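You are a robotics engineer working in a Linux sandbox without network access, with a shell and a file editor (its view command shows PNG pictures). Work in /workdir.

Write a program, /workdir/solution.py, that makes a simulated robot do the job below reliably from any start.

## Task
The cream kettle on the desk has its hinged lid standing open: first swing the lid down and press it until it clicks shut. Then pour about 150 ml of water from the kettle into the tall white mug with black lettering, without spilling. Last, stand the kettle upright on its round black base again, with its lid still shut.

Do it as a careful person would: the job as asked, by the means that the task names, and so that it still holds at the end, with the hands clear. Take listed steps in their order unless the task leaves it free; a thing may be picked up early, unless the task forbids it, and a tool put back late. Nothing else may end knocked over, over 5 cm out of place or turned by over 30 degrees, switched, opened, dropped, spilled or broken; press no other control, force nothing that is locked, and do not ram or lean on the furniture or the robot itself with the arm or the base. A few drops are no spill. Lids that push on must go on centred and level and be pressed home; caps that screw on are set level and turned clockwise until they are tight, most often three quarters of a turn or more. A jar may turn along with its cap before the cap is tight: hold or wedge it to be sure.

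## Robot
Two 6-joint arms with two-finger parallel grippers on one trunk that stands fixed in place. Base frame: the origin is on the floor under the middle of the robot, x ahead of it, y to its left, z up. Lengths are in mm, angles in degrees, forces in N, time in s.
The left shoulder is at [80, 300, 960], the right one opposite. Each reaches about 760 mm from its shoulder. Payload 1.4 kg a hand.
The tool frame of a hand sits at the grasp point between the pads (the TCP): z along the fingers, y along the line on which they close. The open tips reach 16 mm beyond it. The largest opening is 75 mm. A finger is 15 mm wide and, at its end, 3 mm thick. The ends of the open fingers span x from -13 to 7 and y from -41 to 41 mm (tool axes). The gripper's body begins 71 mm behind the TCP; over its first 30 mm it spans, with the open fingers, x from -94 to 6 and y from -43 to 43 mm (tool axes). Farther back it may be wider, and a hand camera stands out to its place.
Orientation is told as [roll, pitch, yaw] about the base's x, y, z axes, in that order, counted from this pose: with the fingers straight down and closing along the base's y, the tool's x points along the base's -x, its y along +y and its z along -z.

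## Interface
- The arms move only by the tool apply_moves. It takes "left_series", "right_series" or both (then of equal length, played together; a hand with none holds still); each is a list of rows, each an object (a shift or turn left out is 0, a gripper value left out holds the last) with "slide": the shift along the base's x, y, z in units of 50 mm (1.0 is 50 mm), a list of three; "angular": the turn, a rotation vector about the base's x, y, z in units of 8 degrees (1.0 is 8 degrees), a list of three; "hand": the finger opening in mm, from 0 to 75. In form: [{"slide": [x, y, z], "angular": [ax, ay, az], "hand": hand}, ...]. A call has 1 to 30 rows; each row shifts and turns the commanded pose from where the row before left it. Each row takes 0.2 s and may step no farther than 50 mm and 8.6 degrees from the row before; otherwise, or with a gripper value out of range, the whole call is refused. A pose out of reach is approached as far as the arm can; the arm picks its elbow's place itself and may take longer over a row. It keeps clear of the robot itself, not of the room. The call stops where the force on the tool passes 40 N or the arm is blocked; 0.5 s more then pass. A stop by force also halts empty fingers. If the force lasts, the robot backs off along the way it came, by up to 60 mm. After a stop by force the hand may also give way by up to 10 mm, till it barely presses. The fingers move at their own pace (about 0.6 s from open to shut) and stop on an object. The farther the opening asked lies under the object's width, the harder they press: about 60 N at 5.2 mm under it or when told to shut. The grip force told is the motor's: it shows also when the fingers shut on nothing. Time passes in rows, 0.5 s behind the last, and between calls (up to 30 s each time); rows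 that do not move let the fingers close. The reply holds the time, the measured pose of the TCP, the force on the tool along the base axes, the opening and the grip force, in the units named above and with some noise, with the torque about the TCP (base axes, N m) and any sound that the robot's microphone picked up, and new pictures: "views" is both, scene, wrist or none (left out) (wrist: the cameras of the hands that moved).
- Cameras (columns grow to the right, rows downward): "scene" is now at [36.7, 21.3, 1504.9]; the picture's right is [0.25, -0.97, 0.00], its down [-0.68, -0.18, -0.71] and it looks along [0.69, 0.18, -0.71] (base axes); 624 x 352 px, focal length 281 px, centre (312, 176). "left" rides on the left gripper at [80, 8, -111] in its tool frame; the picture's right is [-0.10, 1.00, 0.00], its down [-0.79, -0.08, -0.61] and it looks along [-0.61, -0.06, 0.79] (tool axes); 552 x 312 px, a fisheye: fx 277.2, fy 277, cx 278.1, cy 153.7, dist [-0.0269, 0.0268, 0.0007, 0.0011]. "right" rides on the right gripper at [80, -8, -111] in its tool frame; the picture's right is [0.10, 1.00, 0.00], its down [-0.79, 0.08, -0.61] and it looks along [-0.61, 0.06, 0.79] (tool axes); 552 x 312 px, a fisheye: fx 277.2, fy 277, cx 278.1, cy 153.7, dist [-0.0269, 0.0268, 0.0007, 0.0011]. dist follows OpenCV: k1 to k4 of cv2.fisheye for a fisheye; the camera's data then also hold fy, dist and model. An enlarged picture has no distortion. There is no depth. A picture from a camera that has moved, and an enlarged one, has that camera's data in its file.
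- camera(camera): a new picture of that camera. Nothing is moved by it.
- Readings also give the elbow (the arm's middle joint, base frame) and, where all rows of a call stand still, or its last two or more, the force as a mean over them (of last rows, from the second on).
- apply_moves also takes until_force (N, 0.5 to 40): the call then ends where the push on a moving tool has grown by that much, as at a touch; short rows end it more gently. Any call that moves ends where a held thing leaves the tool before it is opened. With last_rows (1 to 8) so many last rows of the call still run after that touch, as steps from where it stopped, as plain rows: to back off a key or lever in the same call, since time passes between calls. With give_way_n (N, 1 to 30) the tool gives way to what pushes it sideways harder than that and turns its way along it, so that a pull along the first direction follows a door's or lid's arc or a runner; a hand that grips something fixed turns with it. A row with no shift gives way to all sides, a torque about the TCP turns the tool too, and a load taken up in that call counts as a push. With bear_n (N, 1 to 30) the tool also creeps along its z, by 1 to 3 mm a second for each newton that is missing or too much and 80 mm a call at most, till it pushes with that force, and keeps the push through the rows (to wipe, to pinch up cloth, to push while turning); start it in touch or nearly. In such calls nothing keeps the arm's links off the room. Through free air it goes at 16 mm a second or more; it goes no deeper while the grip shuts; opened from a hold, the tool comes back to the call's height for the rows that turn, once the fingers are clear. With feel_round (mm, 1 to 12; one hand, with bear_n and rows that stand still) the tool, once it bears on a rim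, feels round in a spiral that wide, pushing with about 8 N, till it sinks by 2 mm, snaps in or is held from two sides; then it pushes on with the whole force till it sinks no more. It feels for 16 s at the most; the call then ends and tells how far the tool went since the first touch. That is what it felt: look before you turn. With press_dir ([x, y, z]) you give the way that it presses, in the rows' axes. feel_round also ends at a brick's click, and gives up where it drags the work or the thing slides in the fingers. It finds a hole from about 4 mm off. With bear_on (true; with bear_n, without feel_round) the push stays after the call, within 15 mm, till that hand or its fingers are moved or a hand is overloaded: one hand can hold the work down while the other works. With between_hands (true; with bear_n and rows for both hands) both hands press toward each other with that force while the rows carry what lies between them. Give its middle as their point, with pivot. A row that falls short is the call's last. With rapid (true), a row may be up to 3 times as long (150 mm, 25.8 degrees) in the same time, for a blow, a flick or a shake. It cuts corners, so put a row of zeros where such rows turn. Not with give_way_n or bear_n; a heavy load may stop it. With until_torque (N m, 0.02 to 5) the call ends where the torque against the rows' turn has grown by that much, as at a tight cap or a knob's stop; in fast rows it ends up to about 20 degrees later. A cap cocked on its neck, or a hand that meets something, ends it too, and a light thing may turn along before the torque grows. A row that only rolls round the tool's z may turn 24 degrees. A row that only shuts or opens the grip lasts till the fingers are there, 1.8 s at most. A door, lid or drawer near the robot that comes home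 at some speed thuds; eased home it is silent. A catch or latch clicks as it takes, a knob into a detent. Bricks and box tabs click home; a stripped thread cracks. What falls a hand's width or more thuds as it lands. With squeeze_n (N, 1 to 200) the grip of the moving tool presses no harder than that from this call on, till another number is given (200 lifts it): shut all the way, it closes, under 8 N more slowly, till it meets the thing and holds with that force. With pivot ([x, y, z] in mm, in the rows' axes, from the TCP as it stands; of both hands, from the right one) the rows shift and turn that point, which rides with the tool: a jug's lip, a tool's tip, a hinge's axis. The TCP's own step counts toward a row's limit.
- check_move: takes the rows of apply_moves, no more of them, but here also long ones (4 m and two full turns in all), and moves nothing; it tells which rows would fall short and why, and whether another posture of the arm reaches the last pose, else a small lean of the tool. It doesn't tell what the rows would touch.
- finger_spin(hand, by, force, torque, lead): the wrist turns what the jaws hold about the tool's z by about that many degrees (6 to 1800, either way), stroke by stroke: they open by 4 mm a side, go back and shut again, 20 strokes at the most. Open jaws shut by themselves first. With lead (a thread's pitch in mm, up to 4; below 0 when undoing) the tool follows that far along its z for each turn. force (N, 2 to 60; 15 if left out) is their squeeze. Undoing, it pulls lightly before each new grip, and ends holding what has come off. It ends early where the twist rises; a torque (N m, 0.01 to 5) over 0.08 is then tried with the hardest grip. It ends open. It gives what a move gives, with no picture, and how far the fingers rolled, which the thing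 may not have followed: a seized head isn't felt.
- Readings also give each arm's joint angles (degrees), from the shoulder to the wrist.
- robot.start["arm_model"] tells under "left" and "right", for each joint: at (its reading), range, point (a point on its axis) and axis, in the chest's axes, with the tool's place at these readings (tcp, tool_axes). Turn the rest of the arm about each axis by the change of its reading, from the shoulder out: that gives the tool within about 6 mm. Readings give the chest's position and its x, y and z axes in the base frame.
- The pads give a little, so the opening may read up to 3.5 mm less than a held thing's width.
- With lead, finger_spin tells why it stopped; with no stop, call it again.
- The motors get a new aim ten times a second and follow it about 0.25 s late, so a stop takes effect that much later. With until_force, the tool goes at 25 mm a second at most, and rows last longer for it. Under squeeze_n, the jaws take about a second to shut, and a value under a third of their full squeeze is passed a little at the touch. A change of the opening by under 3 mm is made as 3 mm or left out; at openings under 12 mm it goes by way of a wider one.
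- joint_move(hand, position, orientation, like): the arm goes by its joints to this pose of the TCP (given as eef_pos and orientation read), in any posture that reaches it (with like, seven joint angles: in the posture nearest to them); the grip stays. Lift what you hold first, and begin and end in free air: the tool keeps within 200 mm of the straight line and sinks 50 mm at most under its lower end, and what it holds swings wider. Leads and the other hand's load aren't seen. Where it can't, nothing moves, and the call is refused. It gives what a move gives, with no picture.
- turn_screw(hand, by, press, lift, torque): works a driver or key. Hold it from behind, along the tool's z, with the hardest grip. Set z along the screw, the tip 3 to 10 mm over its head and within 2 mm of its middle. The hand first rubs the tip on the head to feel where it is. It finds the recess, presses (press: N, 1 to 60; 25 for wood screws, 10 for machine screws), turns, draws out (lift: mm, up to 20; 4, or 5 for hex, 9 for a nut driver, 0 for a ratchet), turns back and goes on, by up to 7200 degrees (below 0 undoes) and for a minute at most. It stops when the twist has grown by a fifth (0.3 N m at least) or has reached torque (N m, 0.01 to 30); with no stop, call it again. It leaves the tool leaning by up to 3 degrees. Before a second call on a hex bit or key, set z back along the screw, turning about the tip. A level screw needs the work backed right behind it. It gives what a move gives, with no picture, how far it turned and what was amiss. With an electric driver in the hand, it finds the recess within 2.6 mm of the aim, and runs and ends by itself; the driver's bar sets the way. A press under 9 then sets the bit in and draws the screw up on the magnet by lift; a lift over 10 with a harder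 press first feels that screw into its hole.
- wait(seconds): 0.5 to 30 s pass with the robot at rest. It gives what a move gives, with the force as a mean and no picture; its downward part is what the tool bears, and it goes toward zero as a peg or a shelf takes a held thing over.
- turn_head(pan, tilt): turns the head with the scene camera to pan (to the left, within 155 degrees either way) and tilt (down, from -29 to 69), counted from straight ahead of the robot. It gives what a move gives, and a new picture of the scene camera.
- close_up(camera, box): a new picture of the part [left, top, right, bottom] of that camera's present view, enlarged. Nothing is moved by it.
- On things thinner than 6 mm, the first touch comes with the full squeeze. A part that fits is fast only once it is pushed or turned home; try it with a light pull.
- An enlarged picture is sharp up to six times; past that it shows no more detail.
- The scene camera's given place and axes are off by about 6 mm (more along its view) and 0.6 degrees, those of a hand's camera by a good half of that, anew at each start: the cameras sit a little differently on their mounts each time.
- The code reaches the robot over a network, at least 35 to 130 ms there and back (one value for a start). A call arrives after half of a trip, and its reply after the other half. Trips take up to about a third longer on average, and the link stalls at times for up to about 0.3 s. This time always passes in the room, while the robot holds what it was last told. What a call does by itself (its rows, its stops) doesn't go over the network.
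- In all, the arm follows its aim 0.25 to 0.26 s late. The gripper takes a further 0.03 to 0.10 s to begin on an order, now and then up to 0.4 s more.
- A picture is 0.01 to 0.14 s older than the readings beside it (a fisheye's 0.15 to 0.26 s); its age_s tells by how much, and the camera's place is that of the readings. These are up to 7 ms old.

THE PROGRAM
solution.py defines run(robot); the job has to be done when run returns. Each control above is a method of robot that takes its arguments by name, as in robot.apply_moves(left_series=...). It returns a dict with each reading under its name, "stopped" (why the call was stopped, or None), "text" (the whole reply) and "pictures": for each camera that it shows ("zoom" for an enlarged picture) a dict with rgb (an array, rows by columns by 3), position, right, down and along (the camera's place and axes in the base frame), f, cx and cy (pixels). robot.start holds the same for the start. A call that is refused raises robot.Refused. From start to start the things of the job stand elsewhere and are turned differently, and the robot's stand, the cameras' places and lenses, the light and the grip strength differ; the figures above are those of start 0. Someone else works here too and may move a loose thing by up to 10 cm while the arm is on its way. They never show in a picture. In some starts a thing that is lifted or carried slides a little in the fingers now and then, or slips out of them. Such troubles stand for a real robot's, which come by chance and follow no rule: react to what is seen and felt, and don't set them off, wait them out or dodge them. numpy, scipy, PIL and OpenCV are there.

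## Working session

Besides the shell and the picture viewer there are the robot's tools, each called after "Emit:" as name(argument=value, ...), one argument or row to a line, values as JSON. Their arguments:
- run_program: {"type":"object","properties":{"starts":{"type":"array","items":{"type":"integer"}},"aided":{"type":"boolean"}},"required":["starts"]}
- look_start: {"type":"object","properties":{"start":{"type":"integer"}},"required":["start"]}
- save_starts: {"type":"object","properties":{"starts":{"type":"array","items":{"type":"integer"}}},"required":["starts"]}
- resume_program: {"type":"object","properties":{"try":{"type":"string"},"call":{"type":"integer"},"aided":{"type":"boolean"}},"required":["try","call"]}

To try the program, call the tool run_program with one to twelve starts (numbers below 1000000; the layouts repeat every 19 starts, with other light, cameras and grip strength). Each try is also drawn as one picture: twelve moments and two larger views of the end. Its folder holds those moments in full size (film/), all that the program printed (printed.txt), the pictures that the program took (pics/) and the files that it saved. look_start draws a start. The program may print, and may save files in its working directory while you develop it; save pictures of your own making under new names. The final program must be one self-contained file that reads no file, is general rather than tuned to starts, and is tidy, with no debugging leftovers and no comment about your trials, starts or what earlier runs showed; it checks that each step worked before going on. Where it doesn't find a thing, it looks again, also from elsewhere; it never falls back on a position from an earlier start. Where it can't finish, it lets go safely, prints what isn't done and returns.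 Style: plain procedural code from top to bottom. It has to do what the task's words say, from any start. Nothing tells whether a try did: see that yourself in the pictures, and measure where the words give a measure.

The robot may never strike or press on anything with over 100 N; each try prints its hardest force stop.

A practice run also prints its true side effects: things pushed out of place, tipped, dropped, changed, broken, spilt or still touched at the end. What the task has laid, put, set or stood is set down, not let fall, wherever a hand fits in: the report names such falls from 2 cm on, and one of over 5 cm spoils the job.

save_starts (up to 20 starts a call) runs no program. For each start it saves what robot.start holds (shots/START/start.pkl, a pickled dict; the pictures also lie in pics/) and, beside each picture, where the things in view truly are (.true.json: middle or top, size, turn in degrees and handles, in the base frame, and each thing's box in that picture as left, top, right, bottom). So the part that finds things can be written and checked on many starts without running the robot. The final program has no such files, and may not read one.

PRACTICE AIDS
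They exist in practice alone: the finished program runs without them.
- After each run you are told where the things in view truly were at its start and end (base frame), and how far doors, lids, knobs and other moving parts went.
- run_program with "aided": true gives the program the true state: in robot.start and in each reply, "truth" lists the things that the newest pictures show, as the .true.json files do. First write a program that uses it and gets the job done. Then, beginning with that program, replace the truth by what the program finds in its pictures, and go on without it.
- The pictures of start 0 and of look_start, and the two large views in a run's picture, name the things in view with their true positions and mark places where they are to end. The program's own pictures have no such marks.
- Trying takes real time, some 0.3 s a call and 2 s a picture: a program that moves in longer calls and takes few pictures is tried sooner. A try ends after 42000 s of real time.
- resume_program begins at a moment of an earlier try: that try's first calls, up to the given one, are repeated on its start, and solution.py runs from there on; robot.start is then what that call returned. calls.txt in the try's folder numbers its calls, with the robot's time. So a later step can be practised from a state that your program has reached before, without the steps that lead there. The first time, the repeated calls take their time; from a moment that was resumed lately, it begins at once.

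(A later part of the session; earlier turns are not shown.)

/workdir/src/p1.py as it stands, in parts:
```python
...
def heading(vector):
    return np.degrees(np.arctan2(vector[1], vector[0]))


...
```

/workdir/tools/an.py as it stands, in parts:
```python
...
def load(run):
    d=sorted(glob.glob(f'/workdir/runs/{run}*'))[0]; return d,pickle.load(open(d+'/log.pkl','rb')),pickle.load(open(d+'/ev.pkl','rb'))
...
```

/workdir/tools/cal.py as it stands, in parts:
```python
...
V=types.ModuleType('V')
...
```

```bash
cd /workdir; cat src/p2*.py
```

```text
# ---------------------------------------------------------------- arms

STIFFNESS = np.array([80, 80, 80, 10, 10, 10.0])       # N m a radian
FRICTION = np.array([0.1, 0.35, 0.6, 0.7, 0.2, 0.2])   # degrees by which a joint trails its aim
TURNING = [0, 1, 3, 4, 5, 6]                           # the third of the seven joints is fixed


class Stuck(Exception):
    """A step of the job did not work."""


def camera_part(robot, name):
    """A part that carries a camera. Shift and twist are what has been seen to lie between its readings and its true pose."""
    return dict(robot=robot, name=name, read=np.eye(4), shift=np.zeros(3), twist=np.eye(3))


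def arm_part(robot, name):
    model = {key: np.array(value, float) for key, value in robot.start["arm_model"][name].items()}
    chest = np.array(robot.start["chest position"])
    tool = pose_of(model["tcp"] + chest, Rotation.from_matrix(model["tool_axes"].T).as_rotvec(degrees=True))
    arm = dict(camera_part(robot, name), tool=tool, at=model["at"][TURNING], limits=model["range"][TURNING].T,
               points=model["point"][TURNING] + chest, axes=unit(model["axis"][TURNING]),
               bias=np.zeros(6), grip=None, load=0.0, higher=0.0, clicked=False)
    note(arm, robot.start)
    return arm


def forward(arm, joints):
    """Tool pose, and a point and the direction of each joint's axis."""
    pose, points, axes = np.eye(4), [], []
    for point, axis, angle in zip(arm["points"], arm["axes"], joints - arm["at"]):
        points.append(moved(pose, point))
        axes.append(pose[:3, :3] @ axis)
        pose = pose @ turned_about(point, axis * angle)
    return pose @ arm["tool"], np.array(points), np.array(axes)


def joints_for(arm, pose, joints):
    """The joint angles near the given ones that come closest to a tool pose."""
    for _ in range(40):
        tool, points, axes = forward(arm, joints)
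        error = np.r_[pose[:3, 3] - tool[:3, 3], 150 * np.radians(turn_between(tool, pose))]
        if norm(error) < 0.05:
            break
        jacobian = np.c_[np.cross(axes, tool[:3, 3] - points), 150 * axes]
        step = np.degrees(np.linalg.solve(jacobian @ jacobian.T + 40 * np.eye(6), jacobian @ error))
        joints = np.clip(joints + step * 20 / max(20, abs(step).max()), *arm["limits"])
    return joints


def true_pose(part):
    pose = part["read"].copy()
    pose[:3, :3], pose[:3, 3] = part["twist"] @ pose[:3, :3], pose[:3, 3] + part["shift"]
    return pose


def as_read(part, pose):
    pose = pose.copy()
    pose[:3, :3], pose[:3, 3] = part["twist"].T @ pose[:3, :3], pose[:3, 3] - part["shift"]
    return pose


def correct(part, change):
    """Take in that the part truly stands moved by change from where it was believed to be."""
    pose = change @ true_pose(part)
    part["twist"], part["shift"] = pose[:3, :3] @ part["read"][:3, :3].T, pose[:3, 3] - part["read"][:3, 3]


def note(arm, reply):
    name = arm["name"]
    turn = Rotation.from_euler("xyz", reply[name + "_orientation"], degrees=True).as_rotvec(degrees=True)
    arm["read"] = pose_of(reply[name + "_eef_pos"], turn) @ pose_of(turn=Y * 180)
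    arm["joints"] = joints_for(arm, arm["read"], np.array(reply[name + "_joint angles"])[TURNING])
    arm["opening"] = reply[name + "_opening"]
    arm["clicked"] |= "click" in reply["text"]
    if reply["stopped"]:
        raise Stuck(f"the {name} arm was stopped: {reply['stopped']}")


def send(arm, joints):
    joints = np.clip(joints, *arm["limits"])
    tool = forward(arm, joints)[0]
    orientation = Rotation.from_matrix((tool @ pose_of(turn=Y * 180))[:3, :3]).as_euler("xyz", degrees=True)
    note(arm, arm["robot"].joint_move(hand=arm["name"], position=tool[:3, 3].tolist(), orientation=orientation.tolist(),
                                      like=np.insert(joints, 2, 0).tolist()))


def move(arm, pose, lift=0.0, at=Z * 0, free=True):
    """Bring the tool to a true pose, with lift newtons upward at a point of the tool frame.

    The joints are springs, so their aim leads by the torque that they need. In free air the miss is learned from."""
    wanted = joints_for(arm, as_read(arm, pose), arm["joints"])
    tool, points, axes = forward(arm, wanted)
    sag = np.degrees(np.cross(axes, moved(tool, at) - points)[:, 2] / 1000 / STIFFNESS)
    send(arm, wanted + lift * sag + arm["bias"] + FRICTION * np.clip((wanted - arm["joints"]) / 0.3, -1, 1))
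    if free:
        miss = 0.7 * (wanted - arm["joints"])
        if lift:
            heavier = sag @ miss / (sag @ sag)
            arm["load"] += heavier
            miss -= heavier * sag
        arm["bias"] = np.clip(arm["bias"] + miss, -3, 3)


def way(start, end, stride):
    """Poses along the straight way to end, at most stride mm and a third as many degrees apart."""
    shift, turn = end[:3, 3] - start[:3, 3], turn_between(start, end)
    count = int(max(norm(shift), 3 * norm(turn)) / stride) + 1
    return [pose_of(shift * i / count) @ turned_about(start[:3, 3], turn * i / count) @ start for i in range(1, count + 1)]


def reach(arm, pose, stride=400):
    """Take the empty hand to a pose."""
    if apart(forward(arm, joints_for(arm, as_read(arm, pose), arm["joints"]))[0], as_read(arm, pose)) > 60:
        raise Stuck(f"the {arm['name']} arm cannot reach where it should go")
    for step in way(true_pose(arm), pose, stride):
        move(arm, step)
    for _ in range(2):
        if apart(true_pose(arm), pose) > 3:
            move(arm, pose)


def fingers(arm, opening):
    note(arm, arm["robot"].apply_moves(**{arm["name"] + "_series": [{"hand": opening}] * 4}))


def pause(arm, seconds):
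    note(arm, arm["robot"].wait(seconds=seconds))


def arm_balls(arm):
    """Balls that roughly fill an arm, to tell what it hides."""
    half = arm["opening"] / 2
    hand = np.vstack([chain([0, side * (half + 1), 12], [-8, side * (half + 16), -50], np.linspace(4, 23, 8)) for side in (-1, 1)]
                     + [chain([x, -25, -90], [x, 25, -90], [30] * 3) for x in (-70, -40, -15)]
                     + [chain([80, 0, -120], [-45, 0, -150], [35, 35, 40, 50])])
    points = forward(arm, arm["joints"])[1]
    links = [chain(a, b, [55] * 6) for a, b in zip(points[1:], points[2:])]
    return np.vstack([np.c_[moved(true_pose(arm), hand[:, :3]), hand[:, 3]], *links])


# ---------------------------------------------------------------- looking

def placed(part, pic, arms):
    """The picture with its camera where it truly is, and with what the arms hide in it."""
    change = true_pose(part) @ inv(part["read"])
    return dict(pic, **{axis: change[:3, :3] @ pic[axis] for axis in ("right", "down", "along")},
                position=moved(change, np.array(pic["position"])), blockers=np.vstack([arm_balls(arm) for arm in arms]))


def behind(pic, kettle):
    """The picture with what the kettle hides in it, too."""
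    return dict(pic, blockers=np.vstack([pic["blockers"], kettle_balls(kettle)]))


def picture(part, arms):
    part["view"] = part["robot"].camera(camera=part["name"])["pictures"][part["name"]]
    return placed(part, part["view"], arms)


def close_up(part, arms, shape, pose):
    """An enlarged picture of where the shape is believed to be. The camera must not have moved since its last picture."""
    view = placed(part, part["view"], arms)
    middle = moved(pose, shape["middle"])
    half = view["f"] * shape["size"] / norm(middle - view["position"])
    size = np.array(view["rgb"].shape[1::-1])
    centre = np.clip(project(view, middle), 0, size)
    box = np.r_[np.maximum(centre - half, 0), np.minimum(centre + half, size)]
    return placed(part, part["robot"].close_up(camera=part["name"], box=box.tolist())["pictures"]["zoom"], arms)
```

```bash
cd /workdir; cat src/p3*.py
```

```text
ON_DESK = [30, 30, 7, 0.7, 0.7, 8]     # how far a thing may lie from its guess (mm, degrees): seen from the head,
FLAT = [30, 30, 1, 0.3, 0.3, 1]        # the same once the head is set true,
FROM_HAND = [15, 15, 15, 4, 4, 4]      # seen from a hand or held in one,
HANGING = [15, 15, 15, 10, 10, 10]     # after it has slipped in the fingers,
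AGAIN = [8, 8, 8, 1.5, 1.5, 1.5]       # and when it has been seen just before
MATCHED, WELL_MATCHED = 0.4, 0.48      # the least share of an outline that must be seen, and before a hand goes near
ANYWHERE = [(x, y) for x in (450, 700) for y in (-250, 0, 250)]

RAISED = np.array([22, -12, 85, 58, 60, -90.0])      # joint angles of the right arm: out of the head's view,
WATCHING = np.array([-4, 16, 66, 44, 41, -113.0])    # and with its camera looking down and to the left
RIGHT_EYE = np.array([80.0, -8.0, -111.0])
VIEWPOINT = np.array([30.0, -215.0, 530.0])          # of that camera, counted from the mug


def search_desk(head, arms, shapes, places, height, yaws, spread, what):
    """Find a thing within 150 mm of one of the places, in any of its shapes. Gives that shape's index and the pose."""
    for pan, tilt in ((0, 48), (15, 42), (-15, 54)):
        head["robot"].turn_head(pan=pan, tilt=tilt)
        pic = picture(head, arms)
        guesses = [pose_of([*place, height], Z * yaw) for place in places for yaw in yaws]
        pose = max((find(pic, shape, guesses, 150, spread, level=True) for shape in shapes), key=lambda fit: fit[0])[1]
        pic = close_up(head, arms, shapes[0], pose)
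        guesses = [standing(pose, height) @ pose_of(turn=Z * yaw / 8) for yaw in yaws]
        fits = [find(pic, shape, guesses, 20, spread, level=True) for shape in shapes]
        best = int(np.argmax([fit[0] for fit in fits]))
        if fits[best][0] > MATCHED:
            return best, fits[best][1]
    raise Stuck(f"the {what} was not found")


def find_kettle(head, arms):
    """Gives whether the kettle's lid stands open, and its pose."""
    shapes = [kettle_shape(0), kettle_shape(LID_OPEN)]
    return search_desk(head, arms, shapes, ANYWHERE, DESK + SEAT, range(-180, 180, 45), ON_DESK, "kettle")


def sight_kettle(left, kettle, shape, view, reach_mm, spread):
    """Look from a pose in the kettle's frame. The hand is set true by the standing kettle; gives where that is, as the arm measures."""
    for aside in (0, 25, -25):
        reach(left, kettle @ view @ pose_of([0, aside, -abs(aside)]))
        pause(left, 0.7)
        guesses = [pose_of(Z * height) @ kettle for height in np.linspace(-reach_mm / 4, reach_mm / 4, 5)]
        matched, seen = find(picture(left, [left]), shape, guesses, reach_mm, spread, level=True)
        if matched > WELL_MATCHED:
            correct(left, kettle @ inv(seen))
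            back = pose_of(left["shift"] * [-1, -1, 0])
            correct(left, back)
            return back @ kettle
    raise Stuck("the left hand's camera did not find the kettle")


def raise_right(right):
    """Take the right hand out of the head's view, first up and away from the shelf, and shut its fingers, which then hide least."""
    if right["read"][2, 3] < DESK + 350:
        move(right, pose_of([-40, 60, 120]) @ true_pose(right), free=False)
        send(right, np.where([0, 1, 1, 1, 0, 0], RAISED, right["joints"]))
    send(right, RAISED)
    fingers(right, 0)


def aim_camera(right, mug):
    """Hold the right hand's camera where it looks down into the mug from the side."""
    tool = forward(right, WATCHING)[0]
    tool[:3, 3] += mug[:3, 3] + VIEWPOINT + Z * right["higher"] - moved(tool, RIGHT_EYE)
    send(right, joints_for(right, tool, WATCHING))


def sight_mug(right, left, mug):
    """Find the mug from the right hand, which is set true by it standing upright on the desk. None if it is not seen."""
    shape, arms = mug_shape(), [right, left]
    seen = find(behind(picture(right, arms), held(left)), shape, [mug], 140, FROM_HAND, level=True)[1]
    matched, seen = find(behind(close_up(right, arms, shape, seen), held(left)), shape, [seen], 8, FROM_HAND)
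    if matched < MATCHED:
        return None
    level = turned_about(true_pose(right)[:3, 3], np.degrees(np.cross(seen[:3, 2], Z)))
    place = moved(level, seen[:3, 3])
    correct(right, pose_of(Z * (DESK - place[2])) @ level)
    return pose_of([*place[:2], DESK], Z * heading(mug[:3, 0]))


def watch_mug(right, left, mug):
    """Follow the mug with the right hand's camera till it is seen from the viewpoint. Gives where it stands."""
    for aside in (0, 0, -50, 50, 0):
        aim_camera(right, pose_of(X * aside) @ mug)
        pause(right, 1.5)
        seen = sight_mug(right, left, mug)
        if seen is not None:
            if apart(seen, mug) < 45:
                return seen
            mug = seen
    raise Stuck("the right hand's camera did not find the mug")


def sight_held(look, left, reach_mm, spread):
    """Where the kettle in the left hand is, in a picture that look takes."""
    for reach_mm, spread in ((reach_mm, spread), (80, FROM_HAND)):
        matched, seen = find(look(), kettle_shape(0), [held(left)], reach_mm, spread)
        if matched > MATCHED:
            return seen
    raise Stuck("the kettle was not seen in the hand")


def carry_and_sight(look, left, kettle, reach_mm, spread):
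    carry(left, kettle)
    pause(left, 0.6)
    correct(left, sight_held(look, left, reach_mm, spread) @ inv(held(left)))


# ---------------------------------------------------------------- the lid

FINGERTIP = np.array([5.0, 0.0, 16.0])


def shut_lid(left, kettle, is_open):
    """Sweep the lid over from behind with the shut fingers, then press harder and harder beside its knob till it clicks."""
    yaw = heading(kettle[:3, 3] - left["points"][0]) - heading(kettle[:3, 0]) + 4
    tip_at = lambda place, dip: pointing(place, yaw, dip) @ pose_of(-FINGERTIP)
    fingers(left, 0)
    view = tip_at(moved(pose_of(Z * 230, Z * yaw), -X * 150), 55)
    kettle = sight_kettle(left, kettle, kettle_shape(LID_OPEN * is_open), view, 120, FROM_HAND)
    if is_open:
        left["clicked"] = False
        reach(left, kettle @ tip_at([-125, 45, 265], 30))
        reach(left, kettle @ tip_at([10, 27, 265], 30), stride=30)
    for dip in (55, 50, 45, 40, 35, 30):
        if joints_for(left, as_read(left, kettle @ tip_at([20, 27, 225], dip)), left["joints"])[2] > 35:
            break
    reach(left, kettle @ tip_at([20, 27, 235], dip))
    reach(left, kettle @ tip_at([20, 27, 212], dip))
    for force in range(3, 55, 3):
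        if left["clicked"] or moved(inv(kettle) @ true_pose(left), FINGERTIP)[2] < 165:
            break
        move(left, kettle @ tip_at([20, 27, 203], dip), lift=-force, at=FINGERTIP, free=False)
    move(left, kettle @ tip_at([20, 27, 212], dip), free=False)
    reach(left, kettle @ tip_at([10, 35, 255], 30))
    reach(left, kettle @ tip_at([-90, 130, 260], 30))
    if not left["clicked"]:
        raise Stuck("the lid did not click")
    return kettle


# ---------------------------------------------------------------- holding the kettle

ATTEMPTS = 6
HOVER = 95.0
HOLDING = np.array([0, 30, 120, -50, 100, 0.0])    # joint angles of the left arm: with the hand on the handle,
PARKED = np.array([-10, -10, 130, 20, 70, 0.0])    # and clear of the desk


def grip_at(dip):
    """The hand's pose on the handle, in the kettle's frame: it comes from the left, and its camera stays clear of the desk."""
    return pointing([-126, -26, 116 - dip], -90, dip)


def on_handle(left):
    return 15 < left["opening"] < 28


def bear(left, kettle, share=1.0, free=True):
    """Move the held kettle to a pose, the arm bearing that share of its weight.

    Where the loaded wrist would run out of travel, the kettle leans sideways: about its lip, or upright about its foot's edge."""
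    if not on_handle(left):
        raise Stuck("the kettle slipped in the fingers")
    tipped = norm(kettle[:2, 2])
    for lean in range(0, 24, 2):
        tool = kettle @ turned_about(LIP if tipped > 0.3 else -Y * FOOT_RADIUS, X * lean) @ left["grip"]
        if joints_for(left, as_read(left, tool), left["joints"])[3] > 28 * share - 100:
            break
    centre_of_mass = np.array([10 * tipped, 0, 80 + 15 * tipped])
    move(left, tool, share * left["load"], moved(inv(left["grip"]), centre_of_mass), free)


def held(left):
    return true_pose(left) @ inv(left["grip"])


def carry(left, kettle, stride=60):
    for step in way(held(left) @ pose_of(LIP), kettle @ pose_of(LIP), stride):
        bear(left, step @ pose_of(-LIP))


def take_kettle(left, kettle):
    """Grip the handle, as level as the wrist allows, and lift the kettle, learning its weight on the first centimetres."""
    shape = kettle_shape(0)
    fingers(left, 44)
    kettle = sight_kettle(left, kettle, shape, pointing([-130, 150, 150], -90, 35), 120, FROM_HAND)
    kettle = sight_kettle(left, kettle, shape, pose_of([0, 75, 10]) @ grip_at(12), 25, AGAIN)
    for dip in range(1, 14):
        if joints_for(left, as_read(left, kettle @ grip_at(dip)), HOLDING)[3] > -70:
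            break
    reach(left, kettle @ grip_at(dip), stride=30)
    fingers(left, 0)
    if not on_handle(left):
        raise Stuck("the fingers did not close on the handle")
    left["grip"], left["load"] = inv(kettle) @ true_pose(left), 11.0
    bear(left, kettle, 0.5, free=False)
    seat = standing(kettle, kettle[2, 3])
    for _ in range(10):
        bear(left, pose_of(Z * 25) @ seat)
        if held(left)[2, 3] > seat[2, 3] + 17:
            break
    for height in (50, HOVER):
        bear(left, pose_of(Z * height) @ seat)


def let_go(left):
    """Open the fingers, draw the hand back and up, and take it out of the head's view."""
    left.update(grip=None, shift=np.zeros(3), twist=np.eye(3))
    start = true_pose(left)
    move(left, start, free=False)
    fingers(left, 44)
    for step in way(start, pose_of(Z * 10) @ start @ pose_of(-Z * 80, Y * 12), 30):
        move(left, step, free=False)
    move(left, pose_of(Z * 70) @ start @ pose_of(-Z * 150, Y * 25), free=False)
    send(left, PARKED)


# ---------------------------------------------------------------- pouring

WANTED = 150.0
MUG_RADIUS, MUG_FLOOR, MUG_RIM = 35.0, 7.8, 125.0
ML_PER_MM = 4.07
POURING = np.array([25, 30, 90, -30, 30, 60.0])       # joint angles of the left arm


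def tint_of_wall(pic, mug, kettle):
    """Blue against red on the mug's far inner wall, by height (rows, half a millimetre each) and angle; masked where hidden."""
    far = heading(mug[:3, 3] - pic["position"])
    points = mug[:3, 3] + ring(MUG_RADIUS, 0, 40, far - 45, far + 45) + np.arange(0, 100, 0.5)[:, None, None] * Z
    pixels = project(pic, points).astype(np.float32)
    rgb = cv2.remap(cv2.GaussianBlur(pic["rgb"].astype(np.float32), (0, 0), 1.0), pixels, None, cv2.INTER_LINEAR) + 3
    covered = hidden(points[::10], pic["position"], kettle_balls(kettle)).repeat(10, axis=0)
    return np.ma.masked_array(np.log(rgb[..., 2] / rgb[..., 0]), covered)


def water(tint):
    """Millilitres in the mug, or 0 if no water's edge shows: water is bluer than the dry wall above it."""
    profile = np.ma.median(tint, axis=1)
    step = (sum(profile[i:i - 20] - profile[i + 11:len(tint) + i - 9] for i in range(10)) / 10).filled(0)
    step *= (tint.count(axis=1)[20:] > 8) & (np.arange(len(step)) > 22)
    return (step.argmax() / 2 + 5 - MUG_FLOOR) * ML_PER_MM if step.max() > 0.04 else 0.0


def over_mug(mug, tilt):
    """The kettle's pose at a tilt: its lip comes down to the mug as its body swings up out of the way."""
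    back, high = (np.interp(tilt, [43, 52, 60], steps) for steps in ([35, 20, 12], [110, 62, 33]))
    return mug @ pose_of([-back, 0, MUG_RIM + high], Y * tilt) @ pose_of(-LIP)


def beside_mug(mug):
    return pose_of(mug[:3, 3] + Y * 235, Z * 28) @ over_mug(np.eye(4), 40)


def facing(left, mug):
    """The mug's pose, turned to the way of pouring: with the kettle as far to the left as the arm is at ease with."""
    for yaw in range(-8, 30, 2):
        mug = pose_of(mug[:3, 3], Z * yaw)
        first, last = (joints_for(left, over_mug(mug, tilt) @ left["grip"], POURING) for tilt in (43, 86))
        if first[4] > 15 and last[2] > 22:
            break
    return mug


def keep_lip(right, left):
    """Learn from the right hand's camera where the lip truly is; that tells its distance less well than its direction."""
    lip = moved(held(left), LIP)
    miss = moved(sight_held(lambda: picture(right, [right, left]), left, 12, AGAIN), LIP) - lip
    sight = unit(lip - moved(true_pose(right), RIGHT_EYE))
    correct(left, pose_of(miss - 0.8 * (miss @ sight) * sight))


def fill(left, right, mug):
    """Tip the kettle degree by degree with its lip kept over the mug, till the mug holds enough. Gives how much that is."""
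    look = lambda: water(tint_of_wall(close_up(right, [right, left], mug_shape(), mug), mug, held(left)))
    tilt, amount = 57.0, look()
    for _ in range(3):
        gain = 0.0
        while amount + 0.4 * gain < WANTED - 3 and tilt < 98:
            if gain < 10:
                tilt += 2.0 if amount == 0 else 1.0 if amount < 100 else 0.5
            bear(left, over_mug(mug, tilt))
            keep_lip(right, left)
            now = look()
            gain = min(now - amount, 30) if now else 15.0 * (amount > 0)
            amount = now or amount + gain
        bear(left, pose_of(Z * 8) @ over_mug(mug, tilt - 9))
        pause(left, 3)
        amount = look() or amount
        if amount > WANTED - 10:
            break
        tilt -= 2
        bear(left, over_mug(mug, tilt - 3))
    return amount


def pour(left, right, head, things):
    carry(left, beside_mug(things["mug"]))
    pause(left, 0.6)
    sight_held(lambda: close_up(head, [left, right], kettle_shape(0), held(left)), left, 50, FROM_HAND)
    mug = things["mug"] = facing(left, watch_mug(right, left, things["mug"]))
    look = lambda: picture(right, [right, left])
    try:
        carry_and_sight(look, left, over_mug(mug, 43), 50, FROM_HAND)
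        seen = sight_mug(right, left, mug)
        if seen is None or apart(seen, mug) > 15:
            raise Stuck("the mug is no longer where it was")
        mug = seen
        for tilt in (50, 57):
            carry_and_sight(look, left, over_mug(mug, tilt), 20, FROM_HAND)
        carry(left, over_mug(mug, 57))
        return fill(left, right, mug)
    finally:
        for tilt in (60, 52, 43):
            if tilt < tilt_of(held(left)):
                carry(left, over_mug(mug, tilt))
        carry(left, beside_mug(mug))


# ---------------------------------------------------------------- putting it back

def put_back(left, head, arms, things, aside):
    """Hold the kettle aside while the head finds its base, lower it onto that, and let go once it is seen to stand there."""
    carry(left, pose_of([0, aside, HOVER]) @ things["seat"])
    base = search_desk(head, arms, [base_shape()], [things["seat"][:2, 3]], DESK, [0], FLAT, "base")[1]
    seat = things["seat"] = pose_of([*base[:2, 3], DESK + SEAT], Z * heading(things["seat"][:3, 0]))
    look = lambda: close_up(head, arms, kettle_shape(0), held(left))
    for height, reach_mm, spread in ((HOVER, 50, FROM_HAND), (50, 20, FROM_HAND), (25, 12, AGAIN)):
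        carry_and_sight(look, left, pose_of(Z * height) @ seat, reach_mm, spread)
    for height in (20, 8):
        bear(left, pose_of(Z * height) @ seat)
    for share in (0.85, 0.5, 0.0):
        bear(left, seat, share, free=False)
    pause(left, 0.6)
    seen = sight_held(look, left, 15, FROM_HAND)
    if tilt_of(seen) > 4 or apart(seen, seat) > 12:
        raise Stuck("the kettle did not come to stand on its base")
    let_go(left)


def check_kettle(head, arms):
    """The kettle must stand upright with its lid shut and the rim of its base showing round its foot."""
    is_open, kettle = find_kettle(head, arms)
    pic = behind(close_up(head, arms, kettle_shape(0), kettle), kettle)
    matched = find(pic, base_shape(), [kettle @ pose_of(-Z * SEAT)], 8, [5, 5, 1, 0.3, 0.3, 1], level=True)[0]
    if is_open or tilt_of(kettle) > 2.5 or matched < 0.25:
        raise Stuck("the kettle does not stand shut and upright on its base")


# ---------------------------------------------------------------- when a step has not worked

def sight_hanging(left, head, arms, seat):
    """Hold the kettle up before the head and learn how it hangs in the fingers: it can swing round its handle and between the pads."""
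    shape, handle = kettle_shape(0), np.array([-124.0, 0.0, 116.0])
    grips = [pose_of(Z * up) @ turned_about(handle, Z * swing) @ turned_about(handle, -X * lean) @ grip_at(3)
             for up in (0, 25) for swing in range(-45, 76, 15) for lean in range(-45, 61, 15) if swing * lean >= 0]
    head["robot"].turn_head(pan=0, tilt=48)
    for yaw in (-25, -10, -30):
        carry(left, pose_of(Z * 180) @ seat @ pose_of(turn=Z * yaw) @ grip_at(5) @ inv(left["grip"]))
        pause(left, 1)
        guesses = [true_pose(left) @ inv(grip) for grip in grips]
        seen = find(picture(head, arms), shape, guesses, 30, HANGING)[1]
        matched, seen = find(close_up(head, arms, shape, seen), shape, guesses + [seen], 30, HANGING)
        if matched > MATCHED:
            left["grip"] = inv(seen) @ true_pose(left)
            return


def stand_up(left, head, arms, seat):
    """Stand the kettle on its base however it hangs: on the low edge of its foot first, then rolled back upright."""
    for height in (8, 30, 60):
        bear(left, pose_of(Z * height) @ held(left))
    sight_hanging(left, head, arms, seat)
    up = held(left)[2, :3]
    edge, lean = FOOT_RADIUS * unit(up * [-1, -1, 0]), tilt_of(held(left)) * unit(np.cross(up, Z))
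    swing = heading((pose_of(turn=lean) @ left["grip"])[:3, 2]) + 90
    seat = seat @ pose_of(turn=Z * (np.clip(swing, -25, 43) - swing))
    landing = seat @ turned_about(edge, lean)
    for height in (70, 30, 10):
        carry(left, pose_of(Z * height) @ landing)
    tool = landing @ left["grip"]
    pinch = moved(tool, -Z * 20)
    for left_over, share in ((1, 0.6), (0.8, 0.2), (0.6, 0), (0.4, 0), (0.2, 0), (0, 0), (0, 0)):
        kettle = seat @ turned_about(edge, left_over * lean)
        left["grip"] = inv(kettle) @ pose_of(moved(kettle @ inv(landing), pinch) - pinch) @ tool
        bear(left, kettle, share, free=False)


def free_hand(left, right, head, things):
    """Stand the kettle down if it is still held, and take the left hand away."""
    pause(left, 1.5)
    if left["grip"] is not None and on_handle(left):
        raise_right(right)
        stand_up(left, head, [left, right], things["seat"])
    let_go(left)


def do_job(left, right, head, things, todo, aside):
    """Do the steps that are still to do, from the kettle standing and the hands free."""
    arms = [left, right]
    raise_right(right)
    is_open, kettle = find_kettle(head, arms)
    if "seat" not in things:
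        things["seat"] = standing(kettle @ pose_of(Z * 100), DESK + SEAT)
        correct(head, things["seat"] @ inv(kettle))
        kettle = things["seat"]
    if "pour" in todo:
        things["mug"] = standing(search_desk(head, arms, [mug_shape()], ANYWHERE, DESK, [0], FLAT, "mug")[1], DESK)
        aim_camera(right, things["mug"])
    if is_open or "lid" in todo:
        kettle = shut_lid(left, kettle, is_open)
        todo.pop("lid", None)
    take_kettle(left, kettle)
    true_there = dict(shift=left["shift"], twist=left["twist"])
    if "pour" in todo:
        amount = pour(left, right, head, things)
        print(f"The mug holds about {amount:.0f} ml.")
        if abs(amount - WANTED) < 30:
            del todo["pour"]
    left.update(true_there)
    put_back(left, head, arms, things, aside)
    check_kettle(head, arms)
    del todo["base"]


def run(robot):
    head, left, right = camera_part(robot, "scene"), arm_part(robot, "left"), arm_part(robot, "right")
    things = {}
    todo = dict(lid="shutting the lid", pour="pouring 150 ml into the mug", base="standing the kettle on its base")
    for attempt in range(ATTEMPTS + 2):
        try:
            if attempt:
                free_hand(left, right, head, things)
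            if attempt < ATTEMPTS:
                do_job(left, right, head, things, todo, 180 + 80 * (attempt % 2))
            break
        except Stuck as trouble:
            print(f"Trouble: {trouble}.")
        except robot.Refused as refusal:
            print(f"A move was refused: {refusal}.")
            right["higher"] += 35
    if todo:
        print("Not done:", ", ".join(todo.values()))
```

```bash
cd /workdir; cat src/dev.py; cat tools/dry.py; cat tools/su.py; cat tools/mkres.py; cat exp21.py; ls runs | tail -20; ls runs/039*
```

```text
# ================================================================ development harness
import pickle, time, traceback
np.set_printoptions(precision=1, suppress=True, linewidth=170)
LOG, EV, NOW = [], [], {"truth": {}}
class Proxy:
    def __init__(s, robot): s.r = robot; s.start = robot.start; s.Refused = robot.Refused
    def __getattr__(s, name):
        def call(**kw):
            try: r = getattr(s.r, name)(**kw)
            except s.Refused as e: EV.append(dict(f="refused", n0=len(LOG), n=len(LOG), kw=kw, text=str(e), truth={}, t=0)); raise
            for t in r.get("truth", []): NOW["truth"][t["name"]] = t
            NOW["time"] = r.get("time_s", NOW.get("time"))
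            for p in r["pictures"].values(): p["n"] = len(LOG) + 1
            LOG.append({"call": name, "kw": kw, **{k: (v if k != "pictures" else {c: {a: b for a, b in p.items() if a != "rgb"} for c, p in v.items()}) for k, v in r.items()}})
            return r
        return call
def _spy(name, keep):
    f = globals()[name]
    def g(*a, **k):
        t = time.process_time(); n = len(LOG)
        out = f(*a, **k)
        EV.append(dict(f=name, n0=n, n=len(LOG), t=NOW.get("time"), cpu=time.process_time() - t, truth=dict(NOW["truth"]), **keep(out, *a, **k)))
        return out
    globals()[name] = g
_spy("find", lambda out, pic, shape, guesses, reach, spread, level=False: dict(out=out, pic={k: v for k, v in pic.items() if k != "rgb"}, kind={150: "kettle", 80: "mug", 100: "base"}.get(shape["size"]), guesses=guesses, reach=reach, spread=spread, level=level, lid=shape.get("lid")))
_spy("move", lambda out, arm, pose, lift=0.0, at=None, free=True: dict(arm=arm["name"], want=pose, got=true_pose(arm), read=arm["read"], lift=lift, load=arm["load"], bias=arm["bias"].copy(), joints=arm["joints"], grip=arm["grip"], opening=arm["opening"], clicked=arm["clicked"], free=free))
_spy("water", lambda out, tint, *a: dict(out=out, tint=tint.astype(np.float16)))
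for _n in ("shut_lid", "take_kettle", "pour", "put_back", "find_kettle", "sight_mug", "watch_mug", "check_kettle", "search_desk", "stand_up", "sight_hanging", "let_go"):
    _spy(_n, lambda out, *a, **k: dict(out=out))
_shape = kettle_shape
def kettle_shape(angle): return dict(_shape(angle), lid=angle)
_run = run
def run(robot):
    try: _run(Proxy(robot))
    except Exception: print(traceback.format_exc()[-500:])
    pickle.dump(LOG, open("log.pkl", "wb")); pickle.dump(EV, open("ev.pkl", "wb"))
from cal import *
from kin import layouts
from numpy.linalg import norm,inv
class R:
    def __getattr__(s,n): return lambda **k:None
TR=[]; ST={}
def setq(arm,q):
    q0=arm['joints']; o=ST['R'] if arm['name']=='left' else ST['L']
    for s in np.linspace(0,1,2+int(abs(q-q0).max()/6))[1:]:
        arm['joints']=q0+(q-q0)*s; arm['read']=V.forward(arm,arm['joints'])[0]
        B=V.arm_balls(arm); A=V.arm_balls(o); L=ST['L']
        if L['grip'] is not None:
            kb=V.kettle_balls(V.held(L)); d=gap(kb,ST['mugb']); rec('kettle-mug',d); rec('kettle-desk',(kb[:,2]-kb[:,3]).min()-750 if ST['ph']=='pour' else 99); rec('kettle-right',gap(kb,V.arm_balls(ST['R']))); rec('kettle-shelf',gap(kb,ST['shelf']))
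        else: rec(arm['name']+'-kettle',gap(B[16:],V.kettle_balls(ST['K'])))
        rec('arms',gap(A,B)); rec(arm['name']+'-mug',gap(B,ST['mugb'])); rec('desk',(B[:,2]-B[:,3]).min()-750); rec('trunk',(np.hypot(B[:29,0],B[:29,1])-B[:29,3]).min())
        if arm['name']=='right': rec('right-shelf',gap(B,ST['shelf']))
def gap(A,B): return (norm(A[:,None,:3]-B[:,:3],axis=2)-A[:,3:]-B[:,3]).min()
def rec(k,v):
    if v<ST['min'].get(k,(1e9,))[0]: ST['min'][k]=(int(v),ST['ph'])
def move(arm,pose,lift=0.,at=np.zeros(3),free=True):
    q=V.joints_for(arm,pose,arm['joints']); tool,P,A=V.forward(arm,q); sag=np.degrees(np.cross(A,V.moved(tool,at)-P)[:,2]/1000/V.STIFFNESS)
    qc=q+sag*lift*(1.15 if lift>0 else 1); rec('-ik',-norm(tool[:3,3]-pose[:3,3])-3*norm(V.turn_between(tool,pose)))
    if arm['name']=='left':
        m=np.minimum(qc-arm['limits'][0],arm['limits'][1]-qc)
        for j in (1,2,3,4,5): rec('j%d'%j,m[j])
    if arm['grip'] is not None: a=dict(arm,joints=qc,read=V.forward(arm,qc)[0]); rec('cmd-right',gap(np.vstack([V.arm_balls(a),V.kettle_balls(V.held(a))]),V.arm_balls(ST['R'])))
    setq(arm,q); arm["clicked"]|=lift<-10
V.move=move; V.send=setq; V.pause=lambda *a:None
def fingers(a,o): a['opening']=o if o or a['name']=='right' or ST['ph']=='lid' else 20
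V.fingers=fingers; V.picture=V.close_up=lambda *a:{'blockers':NB}
V.find=lambda pic,shape,g,*a,**k:(1,g[len(g)//2]); V.sight_mug=lambda r,l,m:m; V.search_desk=lambda h,a,s,p,*x:(0,V.pose_of([*p[0],750])); V.tint_of_wall=lambda *a:0; V.water=lambda *a:(ST.__setitem__('w',max(ST['w'],160*(V.tilt_of(V.held(ST["L"]))>85))),ST['w'])[1]
out={}
for i,(K,M,y) in enumerate(layouts()):
    s=pickle.load(open(f'../shots/{i}/start.pkl','rb')); rb=R(); rb.start=s
    L,Rt=V.arm_part(rb,'left'),V.arm_part(rb,'right'); K=V.pose_of([*K,766],[0,0,45]); M=V.pose_of([*M,750]); d=K[:3,3]-[615,120,766]
    T={}
    for c in('scene','right'):
        for t in json.load(open(f'../shots/0/pics/000_{c}.true.json'))['things']: T[t['name']+str(t['centre'][:1])]=t
    sh=np.vstack([V.moved(V.pose_of(t['centre']+d,V.Z*t['yaw']),np.array(np.meshgrid(*[np.linspace(-x/2,x/2,int(x/30)+2) for x in t['size']])).reshape(3,-1).T) for n,t in T.items() if 'size' in t and t.get('foot_top_z',[0])[0]>=899]); sh=np.c_[sh,0*sh[:,0]]
    ST.update(w=0,L=L,R=Rt,K=K,min={},ph='park',shelf=sh,mugb=np.vstack([np.c_[V.moved(M,V.ring(35,z,16)),np.full(16,5)] for z in (20,60,90,120)]+[[*V.moved(M,V.ring(r,105,1,y,y)[0]),10] for r in (50,70)]))
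    rec('start-shelf',gap(V.arm_balls(Rt),sh)); V.raise_right(Rt); ST['ph']='p3'; V.aim_camera(Rt,M); qr=Rt['joints']; cam=qr
    ST['ph']='lid'; V.shut_lid(L,K,True); ST['ph']='take'; V.take_kettle(L,K); th=dict(mug=M,seat=K)
    if len(sys.argv)==1:
        ST['ph']='pour'; V.pour(L,Rt,None,th); ST['ph']='back'; V.put_back(L,None,None,th,180)
        if i==0: print('parked',L['read'][:3,3],L['read'][:3,2])
    else:
        al,be,more=map(float,sys.argv[1:4]); H=np.array([-124,0,116.]); ST['min']={}; ST['ph']='stand'
        V.raise_right(Rt); g=V.pose_of(V.Z*25)@V.turned_about(H,V.Z*al)@V.turned_about(H,-V.X*be)@L['grip']
        def sh(left,head,arms,seat): V.carry(left,V.pose_of(V.Z*180)@seat@V.pose_of(turn=V.Z*-25)@V.grip_at(5)@inv(left['grip'])); left['grip']=g
        V.sight_hanging=sh; V.stand_up(L,None,None,K); K2=ST['K']=V.held(L)@V.pose_of(turn=-V.Z*more); ST['ph']='letgo'; V.let_go(L); ST['ph']='retake'; V.aim_camera(Rt,M)
        try: V.take_kettle(L,K2); print(i,round(V.heading(K2[:,0])),round(np.degrees(np.arcsin(-L['grip'][2,2]))),end='; '); ST['ph']='repour'; V.carry(L,V.beside_mug(M))
        except V.Stuck as e: print(i,e)
    0 and print(i,qr.round().astype(int),cam.round().astype(int)) if i in (0,5,12,16,1) else 0
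    for k,v in ST['min'].items(): out.setdefault(k,[]).append((v[0],v[1],i))
for k,v in out.items(): print(k,sorted(v)[:3])
"""su.py RUN: report of the recoveries"""
from an import *
for run in sys.argv[1:]:
    d,LOG,EV=load(run)
    for S in [e for e in EV if e['f']=='stand_up']:
        end=([e['n'] for e in EV if e['f']=='let_go' and e['n']>S['n']]+[S['n']])[0]; print(run,S['n0'],S['n']); last=None
        for e in EV:
            if not S['n0']<e['n']<=end or KT(e) is None: continue
            K=KT(e); b=e['truth']['kettle base']; B=np.r_[(b.get('centre') or b.get('top'))[:2],766]; t=V.tilt_of(K); edge=V.moved(K,79*V.unit(K[2,:3]*[-1,-1,0]+1e-6))
            if e['f']=='find': print(' ',e['n'],f"find {e['out'][0]:.2f}",(e['out'][1]-K)[:3,3],V.turn_between(K,e['out'][1]))
            if e['f']=='move' and e['arm']=='left':
                if not '-v' in sys.argv[0] and edge[2]>800 and e['n']>S['n0']+1: continue
                print(' ',e['n'],f"L{e['lift']:.1f} tilt {t:.0f} yaw {V.heading(K[:,0]):.0f} edge",(edge-B).round(),'foot',(K[:3,3]-B).round(),'base',B[:2],b.get('yaw'),'miss',(e['got']-e['want'])[:3,3].round(),'j',e['joints'][3:].round())
"""mkres.py RUN N code.py : solution.py = dev build + restored state + code (defines job(head,left,right,things))"""
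from an import *
import base64,subprocess
run,N,code=sys.argv[1],int(sys.argv[2]),sys.argv[3]
d,LOG,EV=load(run); st=pickle.load(open('/workdir/shots/0/start.pkl','rb'))
L=[e for e in EV if e['f']=='move' and e['arm']=='left' and e['n']<=N][-1]
F=[e for e in EV if e['f']=='find' and e['kind']=='mug'][0]; raw=list(LOG[F['pic']['n']-1]['pictures'].values())[0]
A=lambda p:np.c_[p['right'],p['down'],p['along']]; R=A(F['pic'])@inv(A(raw))
K=[e for e in EV if e['f']=='find_kettle'][0]['out'][1]
S=dict(start={k:st[k] for k in('arm_model','chest position')},left=dict(bias=L['bias'],load=L['load'],grip=L['grip'],shift=(L['got']-L['read'])[:3,3],twist=L['got'][:3,:3]@L['read'][:3,:3].T,clicked=True),
 head=dict(twist=R,shift=F['pic']['position']-R@np.array(raw['position'])),things=dict(seat=V.standing(K@V.pose_of(V.Z*100),766),mug=V.standing([e for e in EV if e['f']=='search_desk'][1]['out'][1],750)))
subprocess.run(['/workdir/build.sh'])
open('/workdir/solution.py','a').write(f'''
import base64
S=pickle.loads(base64.b64decode({base64.b64encode(pickle.dumps(S))!r}))
def _run(robot):
    robot.start=dict(robot.start,**S['start'])
    head,left,right=camera_part(robot,"scene"),arm_part(robot,"left"),arm_part(robot,"right")
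    head.update(S['head']); left.update(S['left']); job(head,left,right,S['things'])
'''+open(code).read())
def job(head,left,right,things):
    free_hand(left,right,head,things)
    is_open,kettle=find_kettle(head,[left,right]); take_kettle(left,kettle)
    put_back(left,head,[left,right],things,180); check_kettle(head,[left,right]); print("ok")
030_start1
031_start20
031_start31
031_start35
031_start37
032_start2
032_start3
032_start4
032_start6
032_start7
033_start7
034_start2
035_start10
035_start11
035_start8
035_start9
036_start8
037_start8
038_start8
039_start8
calls.txt
ev.pkl
film.png
log.pkl
printed.txt
solution.py
```

```bash
cd /workdir/tools; cat an.py; cat cal.py | head -30; cat kin.py | head -40; cat ../runs/039*/printed.txt; python3 - <<'E'
from an import *
d,LOG,EV=load('039_start8')
for e in EV:
    if e['f']=='find_kettle': print(e['out'], V.heading(e['out'][1][:,0]))
for l in LOG[-8:]: print(l['call'], l.get('left_joint angles'), l.get('left_eef_pos'))
E
```

```text
"""an.py RUN [what...]: compact report of a development run"""
import sys; from cal import *
from numpy.linalg import inv,norm
def load(run):
    d=sorted(glob.glob(f'/workdir/runs/{run}*'))[0]; return d,pickle.load(open(d+'/log.pkl','rb')),pickle.load(open(d+'/ev.pkl','rb'))
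def KT(e):
    try: return ktrue({'truth':list(e['truth'].values())})
    except Exception: return None
def MT(e):
    try: return mtrue({'truth':list(e['truth'].values())})
    except Exception: return None
def phases(EV):
    P=[(e['n0'],e['n'],e['f']) for e in EV if e['f'] in('shut_lid','take_kettle','pour','put_back','find_kettle')]
    return lambda n:([p[2][:4] for p in P if p[0]<n<=p[1]]+['-'])[0]
_PC={}
def picof(d,LOG,meta):
    if d not in _PC:
        fs=[f for f in sorted(glob.glob(d+'/pics/*.png')) if not f.split('/')[-1].startswith('000')]; ns=[i+1 for i,r in enumerate(LOG) for _ in r['pictures']]
        _PC[d]=dict(zip(ns[::-1],fs[::-1]))
    return dict(meta,rgb=cv2.imread(_PC[d][meta['n']])[...,::-1].copy())
if __name__=='__main__':
    d,LOG,EV=load(sys.argv[1]); what=sys.argv[2]; lo,hi=(map(int,sys.argv[3:5]) if len(sys.argv)>3 else (0,9999)); ph=phases(EV); ims=[]
    for e in EV:
        if not lo<=e['n']<=hi: continue
        K=KT(e); h=f"{e['n']} {ph(e['n'])} {e['t']}"
        if e['f']=='find' and ('f' in what or 'i' in what):
            sc,p=e['out']; T=K if e['kind']=='kettle' else MT(e) if e['kind']=='mug' else V.pose_of([*e['truth']['kettle base']['centre'][:2],750]) if e['truth'] else None
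            mid=V.Z*(110 if e['kind']=='kettle' else 0); g=e['guesses'][0]
            if 'f' in what: print(h,e['kind'],e['lid'],f"f={e['pic']['f']:.0f} sc={sc:.2f} cpu={e['cpu']:.2f} vs guess",V.moved(p,mid)-V.moved(g,mid),V.turn_between(g,p),*(('vs truth',V.moved(p,mid)-V.moved(T,mid),V.turn_between(T,p)) if T is not None else ()))
            if 'i' in what and e['reach']!=150 and not (e['kind']=='mug' and e['reach']>100):
                im=crop(picof(d,LOG,e['pic']),[(mk(e['lid'] if e['kind']=='kettle' else e['kind']),p)],250); cv2.putText(im,f"{e['n']} {sc:.2f}",(2,12),0,.45,(0,0,255)); ims.append(im)
        if e['f']=='move' and 'm' in what:
            o=[h,e['arm'][0],f"L{e['lift']:.1f} o{e['opening']:.0f}",'miss',e['got'][:3,3]-e['want'][:3,3],f"{norm(V.turn_between(e['got'],e['want'])):.1f}"]
            if e['grip'] is not None and K is not None:
                w=e['want']@inv(e['grip']); o+=['lip',V.moved(K,V.LIP)-V.moved(w,V.LIP),'foot',(K-w)[:3,3],V.turn_between(w,K),f"tilt {np.degrees(np.arccos(K[2,2])):.1f}"]
            elif 'kettle lid' in e['truth']: o+=['lid',e['truth']['kettle lid']['now'],'F',LOG[e['n']-1]['left_wrist_force'],'click' if e['clicked'] else '']
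            print(*o)
        if e['f']=='water' and 'w' in what:
            print(h,f"water {e['out']:.0f}",*((f"tilt {np.degrees(np.arccos(K[2,2])):.1f} lip-mug",V.moved(K,V.LIP)-MT(e)[:3,3]) if K is not None else ()))
    if ims: sheet(ims,6,'/workdir/v/o.png')
import sys; sys.path.insert(0,'/workdir/tools'); sys.path.insert(0,'/workdir/src')
from data import loadpic,runpics,sheet,_L
import numpy as np,cv2,pickle,glob,json,types
np.set_printoptions(precision=1,suppress=True,linewidth=170)
V=types.ModuleType('V')
for f in sorted(glob.glob('/workdir/src/p[0-9].py')): exec(compile(open(f).read(),f,'exec'),V.__dict__)
NB=np.zeros((0,4))
def T4(p): T=np.eye(4); T[:3,3],T[:3,:3]=p; return T
def ktrue(r): return T4(_L['kpose'](r))
def mtrue(r):
    m=_L['truth'](r,'tall mug'); a=np.radians(m['yaw']); return V.pose_of(np.r_[np.array(m['centre'][:2])-19.5*np.array([np.cos(a),np.sin(a)]),750])
def mk(kind): return V.kettle_shape(kind) if not isinstance(kind,str) else getattr(V,kind+'_shape')()
def calibrate(items,free,windows=(8,6,5,4,3,3,2,2),sig=4.):
    """items: [pic,kind,pose,spread,anchor]"""
    G=[V.slopes(it[0],1.0) for it in items]; D0=dict(V.D)
    for w in windows:
        H=np.eye(len(free))/sig**2; b=-np.array([V.D[k]-D0[k] for k in free])/sig**2
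        for it,g in zip(items,G):
            pic,kind,pose,spread,anchor=it[:5]; spread=np.array(spread,float)
            sc,pose=V.refine(pic,g,mk(kind),pose,spread,(w+2,w,w)); it[2]=pose; it[5:]=[sc]
            V.ALL=True; P,px,nr,S,seen=V.outline(pic,mk(kind),pose)
            seen&=((px>3)&(px<np.array(pic['rgb'].shape[1::-1])-4)).all(1); J=[]
            for k in free:
                V.D[k]+=.05; p2=V.outline(pic,mk(kind),pose)[1]; V.D[k]-=.05; J.append(((p2-px)*nr).sum(1)*20)
            V.ALL=False; mid=mk(kind)['middle']; c=V.moved(pose,mid)
            A=np.array([((V.project(pic,P+.1*m)-px)*nr).sum(1)*10 for m in list(np.eye(3))+[np.cross(a,P-c)*np.pi/180 for a in np.eye(3)]]).T[seen]
            J=np.array(J).T[seen]; px,nr,S=px[seen],nr[seen],S[seen]
            off=np.arange(-w,w+.1,.5); r=V.strength(g,px[:,None]+nr[:,None]*off[:,None],nr[:,None],S[:,None])**3*np.exp(-.5*(off/w)**2)
            pk=off[r.argmax(1)]; near=r*(abs(off-pk[:,None])<=1.5); miss=(near*off).sum(1)/(near.sum(1)+1e-9); wt=.3*r.max(1)**(2/3)/(1+(miss/(.6*w))**2)**2
            e=np.zeros(6) if anchor is None else np.r_[c-V.moved(anchor,mid),V.turn_between(anchor,pose)]
import numpy as np, pickle
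from scipy.spatial.transform import Rotation as Rot
from scipy.optimize import least_squares
S=pickle.load(open('/workdir/shots/0/start.pkl','rb'))
AM=S['arm_model']; CH=np.array([0,0,960.])
R0=np.diag([-1.,1,-1])
def rpy(r,p,y): return Rot.from_euler('xyz',[r,p,y],degrees=True).as_matrix()@R0
def fk(h,q,full=False):
    m=AM[h]; R=np.eye(3); t=np.zeros(3); pts=[]; axs=[]
    for i in range(7):
        a=np.array(m['axis'][i]); c=np.array(m['point'][i])
        pts.append(R@c+t+CH); axs.append(R@a)
        if not a.any(): continue
        Ri=Rot.from_rotvec(a/np.linalg.norm(a)*np.radians(q[i]-m['at'][i])).as_matrix()
        t=R@(c-Ri@c)+t; R=R@Ri
    p=R@np.array(m['tcp'])+t+CH; Rt=R@np.array(m['tool_axes']).T
    return (p,Rt,np.array(pts),np.array(axs)) if full else (p,Rt)
IDX=[0,1,3,4,5,6]
def ik(h,p,R,q0=None):
    m=AM[h]; q0=np.array(m['at'] if q0 is None else q0,float)
    rg=np.array(m['range'])[IDX]
    def f(x):
        q=np.zeros(7); q[IDX]=x
        a,b=fk(h,q)
        return np.r_[a-p,300*Rot.from_matrix(b@R.T).as_rotvec()]
    r=least_squares(f,np.clip(q0[IDX],rg[:,0]+.1,rg[:,1]-.1),bounds=(rg[:,0],rg[:,1]))
    q=np.zeros(7); q[IDX]=r.x
    return q,np.linalg.norm(r.fun)
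def look_R(cam_along, cam_down_hint, h):
    s=1 if h=='left' else -1
    Rc=np.array([[-0.10*s,1,0],[-0.79,-0.08*s,-0.61],[-0.61,-0.06*s,0.79]]).T
    u,_,v=np.linalg.svd(Rc); Rc=u@v
    a=np.array(cam_along,float); a/=np.linalg.norm(a)
    d=np.array(cam_down_hint,float); d-=a*(a@d); d/=np.linalg.norm(d)
    return np.c_[np.cross(d,a),d,a]@Rc.T
def _rm(a,t):
    K=np.array([[0,-a[2],a[1]],[a[2],0,-a[0]],[-a[1],a[0],0]]); return np.eye(3)+np.sin(t)*K+(1-np.cos(t))*K@K
_M={}
for h in AM:
    m=AM[h]; ax=np.array(m['axis'])[IDX]; ax/=np.linalg.norm(ax,axis=1)[:,None]
e "solution.py", line 595, in take_kettle
    kettle = sight_kettle(left, kettle, shape, pointing([-130, 150, 150], -90, 35), 120, FROM_HAND)
  File "solution.py", line 448, in sight_kettle
    reach(left, kettle @ view @ pose_of([0, aside, -abs(aside)]))
    ~~~~~^^^^^^^^^^^^^^^^^^^^^^^^^^^^^^^^^^^^^^^^^^^^^^^^^^^^^^^^
  File "solution.py", line 352, in reach
    raise Stuck(f"the {arm['name']} arm cannot reach where it should go")
<run_path>.Stuck: the left arm cannot reach where it should go

(0, array([[ -0.9,   0.4,  -0. , 602.6],
       [ -0.4,  -0.9,   0. , 114.4],
       [ -0. ,   0. ,   1. , 765.9],
       [  0. ,   0. ,   0. ,   1. ]])) -155.8903185820439
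joint_move [41.9, 21.2, 0.0, 136.1, -58.7, 128.5, 12.3] [471.7, 60.0, 929.0]
joint_move [44.3, 14.1, 0.0, 138.2, -48.0, 129.9, 16.2] [445.8, 59.7, 934.1]
joint_move [50.1, -8.1, 0.0, 130.0, -1.0, 129.6, 29.2] [377.4, 59.1, 999.2]
joint_move [-9.7, -9.4, 0.0, 129.8, 19.5, 70.4, 0.1] [398.1, 301.2, 943.7]
turn_head [-9.7, -9.6, 0.0, 129.8, 19.5, 70.4, 0.1] [398.1, 301.4, 944.4]
camera None None
close_up None None
apply_moves [-9.7, -9.6, 0.0, 129.8, 19.5, 70.4, 0.1] [398.0, 301.5, 944.3]
```

```bash
cd /workdir/tools; python3 an.py 039_start8 f | cut -c1-260; ls ../pics | head; ls ../runs/039*/
```

```text
13 - 66.2 kettle 0 f=220 sc=0.66 cpu=0.38 vs guess [   8.7 -130.7  -22.1] [  53.5   23.  -110.7] vs truth [-14.   -2.6  -1.5] [1.2 1.6 1.5]
14 - 66.2 kettle 0 f=876 sc=0.61 cpu=0.65 vs guess [   8.2 -133.1  -19.7] [  55.3   19.5 -111.6] vs truth [-15.   -5.1   0.8] [-0.2 -0.2 -0.7]
37 find 87.7 kettle 0 f=220 sc=0.62 cpu=0.81 vs guess [152.1 366.2  -2.9] [-0.1 -0.1 -0.1] vs truth [-12.9  -4.9  -2.9] [ -0.    0.1 150.5]
37 find 87.7 kettle 82.0 f=220 sc=0.48 cpu=0.78 vs guess [150.3 365.5  -1. ] [  0.1  -0.1 -12.1] vs truth [-14.7  -5.6  -1. ] [ -0.   -0.2 138.5]
38 find 87.7 kettle 0 f=1007 sc=0.50 cpu=0.14 vs guess [-0.5 -1.3 -0.1] [-0.3 -0.4 46.7] vs truth [-13.3  -6.3  -0.1] [ -0.7   0.2 174.7]
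38 find 87.7 kettle 82.0 f=1007 sc=0.42 cpu=0.13 vs guess [-1.  -1.2  1.8] [-0.2  0.1  9.8] vs truth [-13.9  -6.3   1.9] [  0.1   0.3 137.9]
calls.txt
ev.pkl
film.png
log.pkl
printed.txt
solution.py
```

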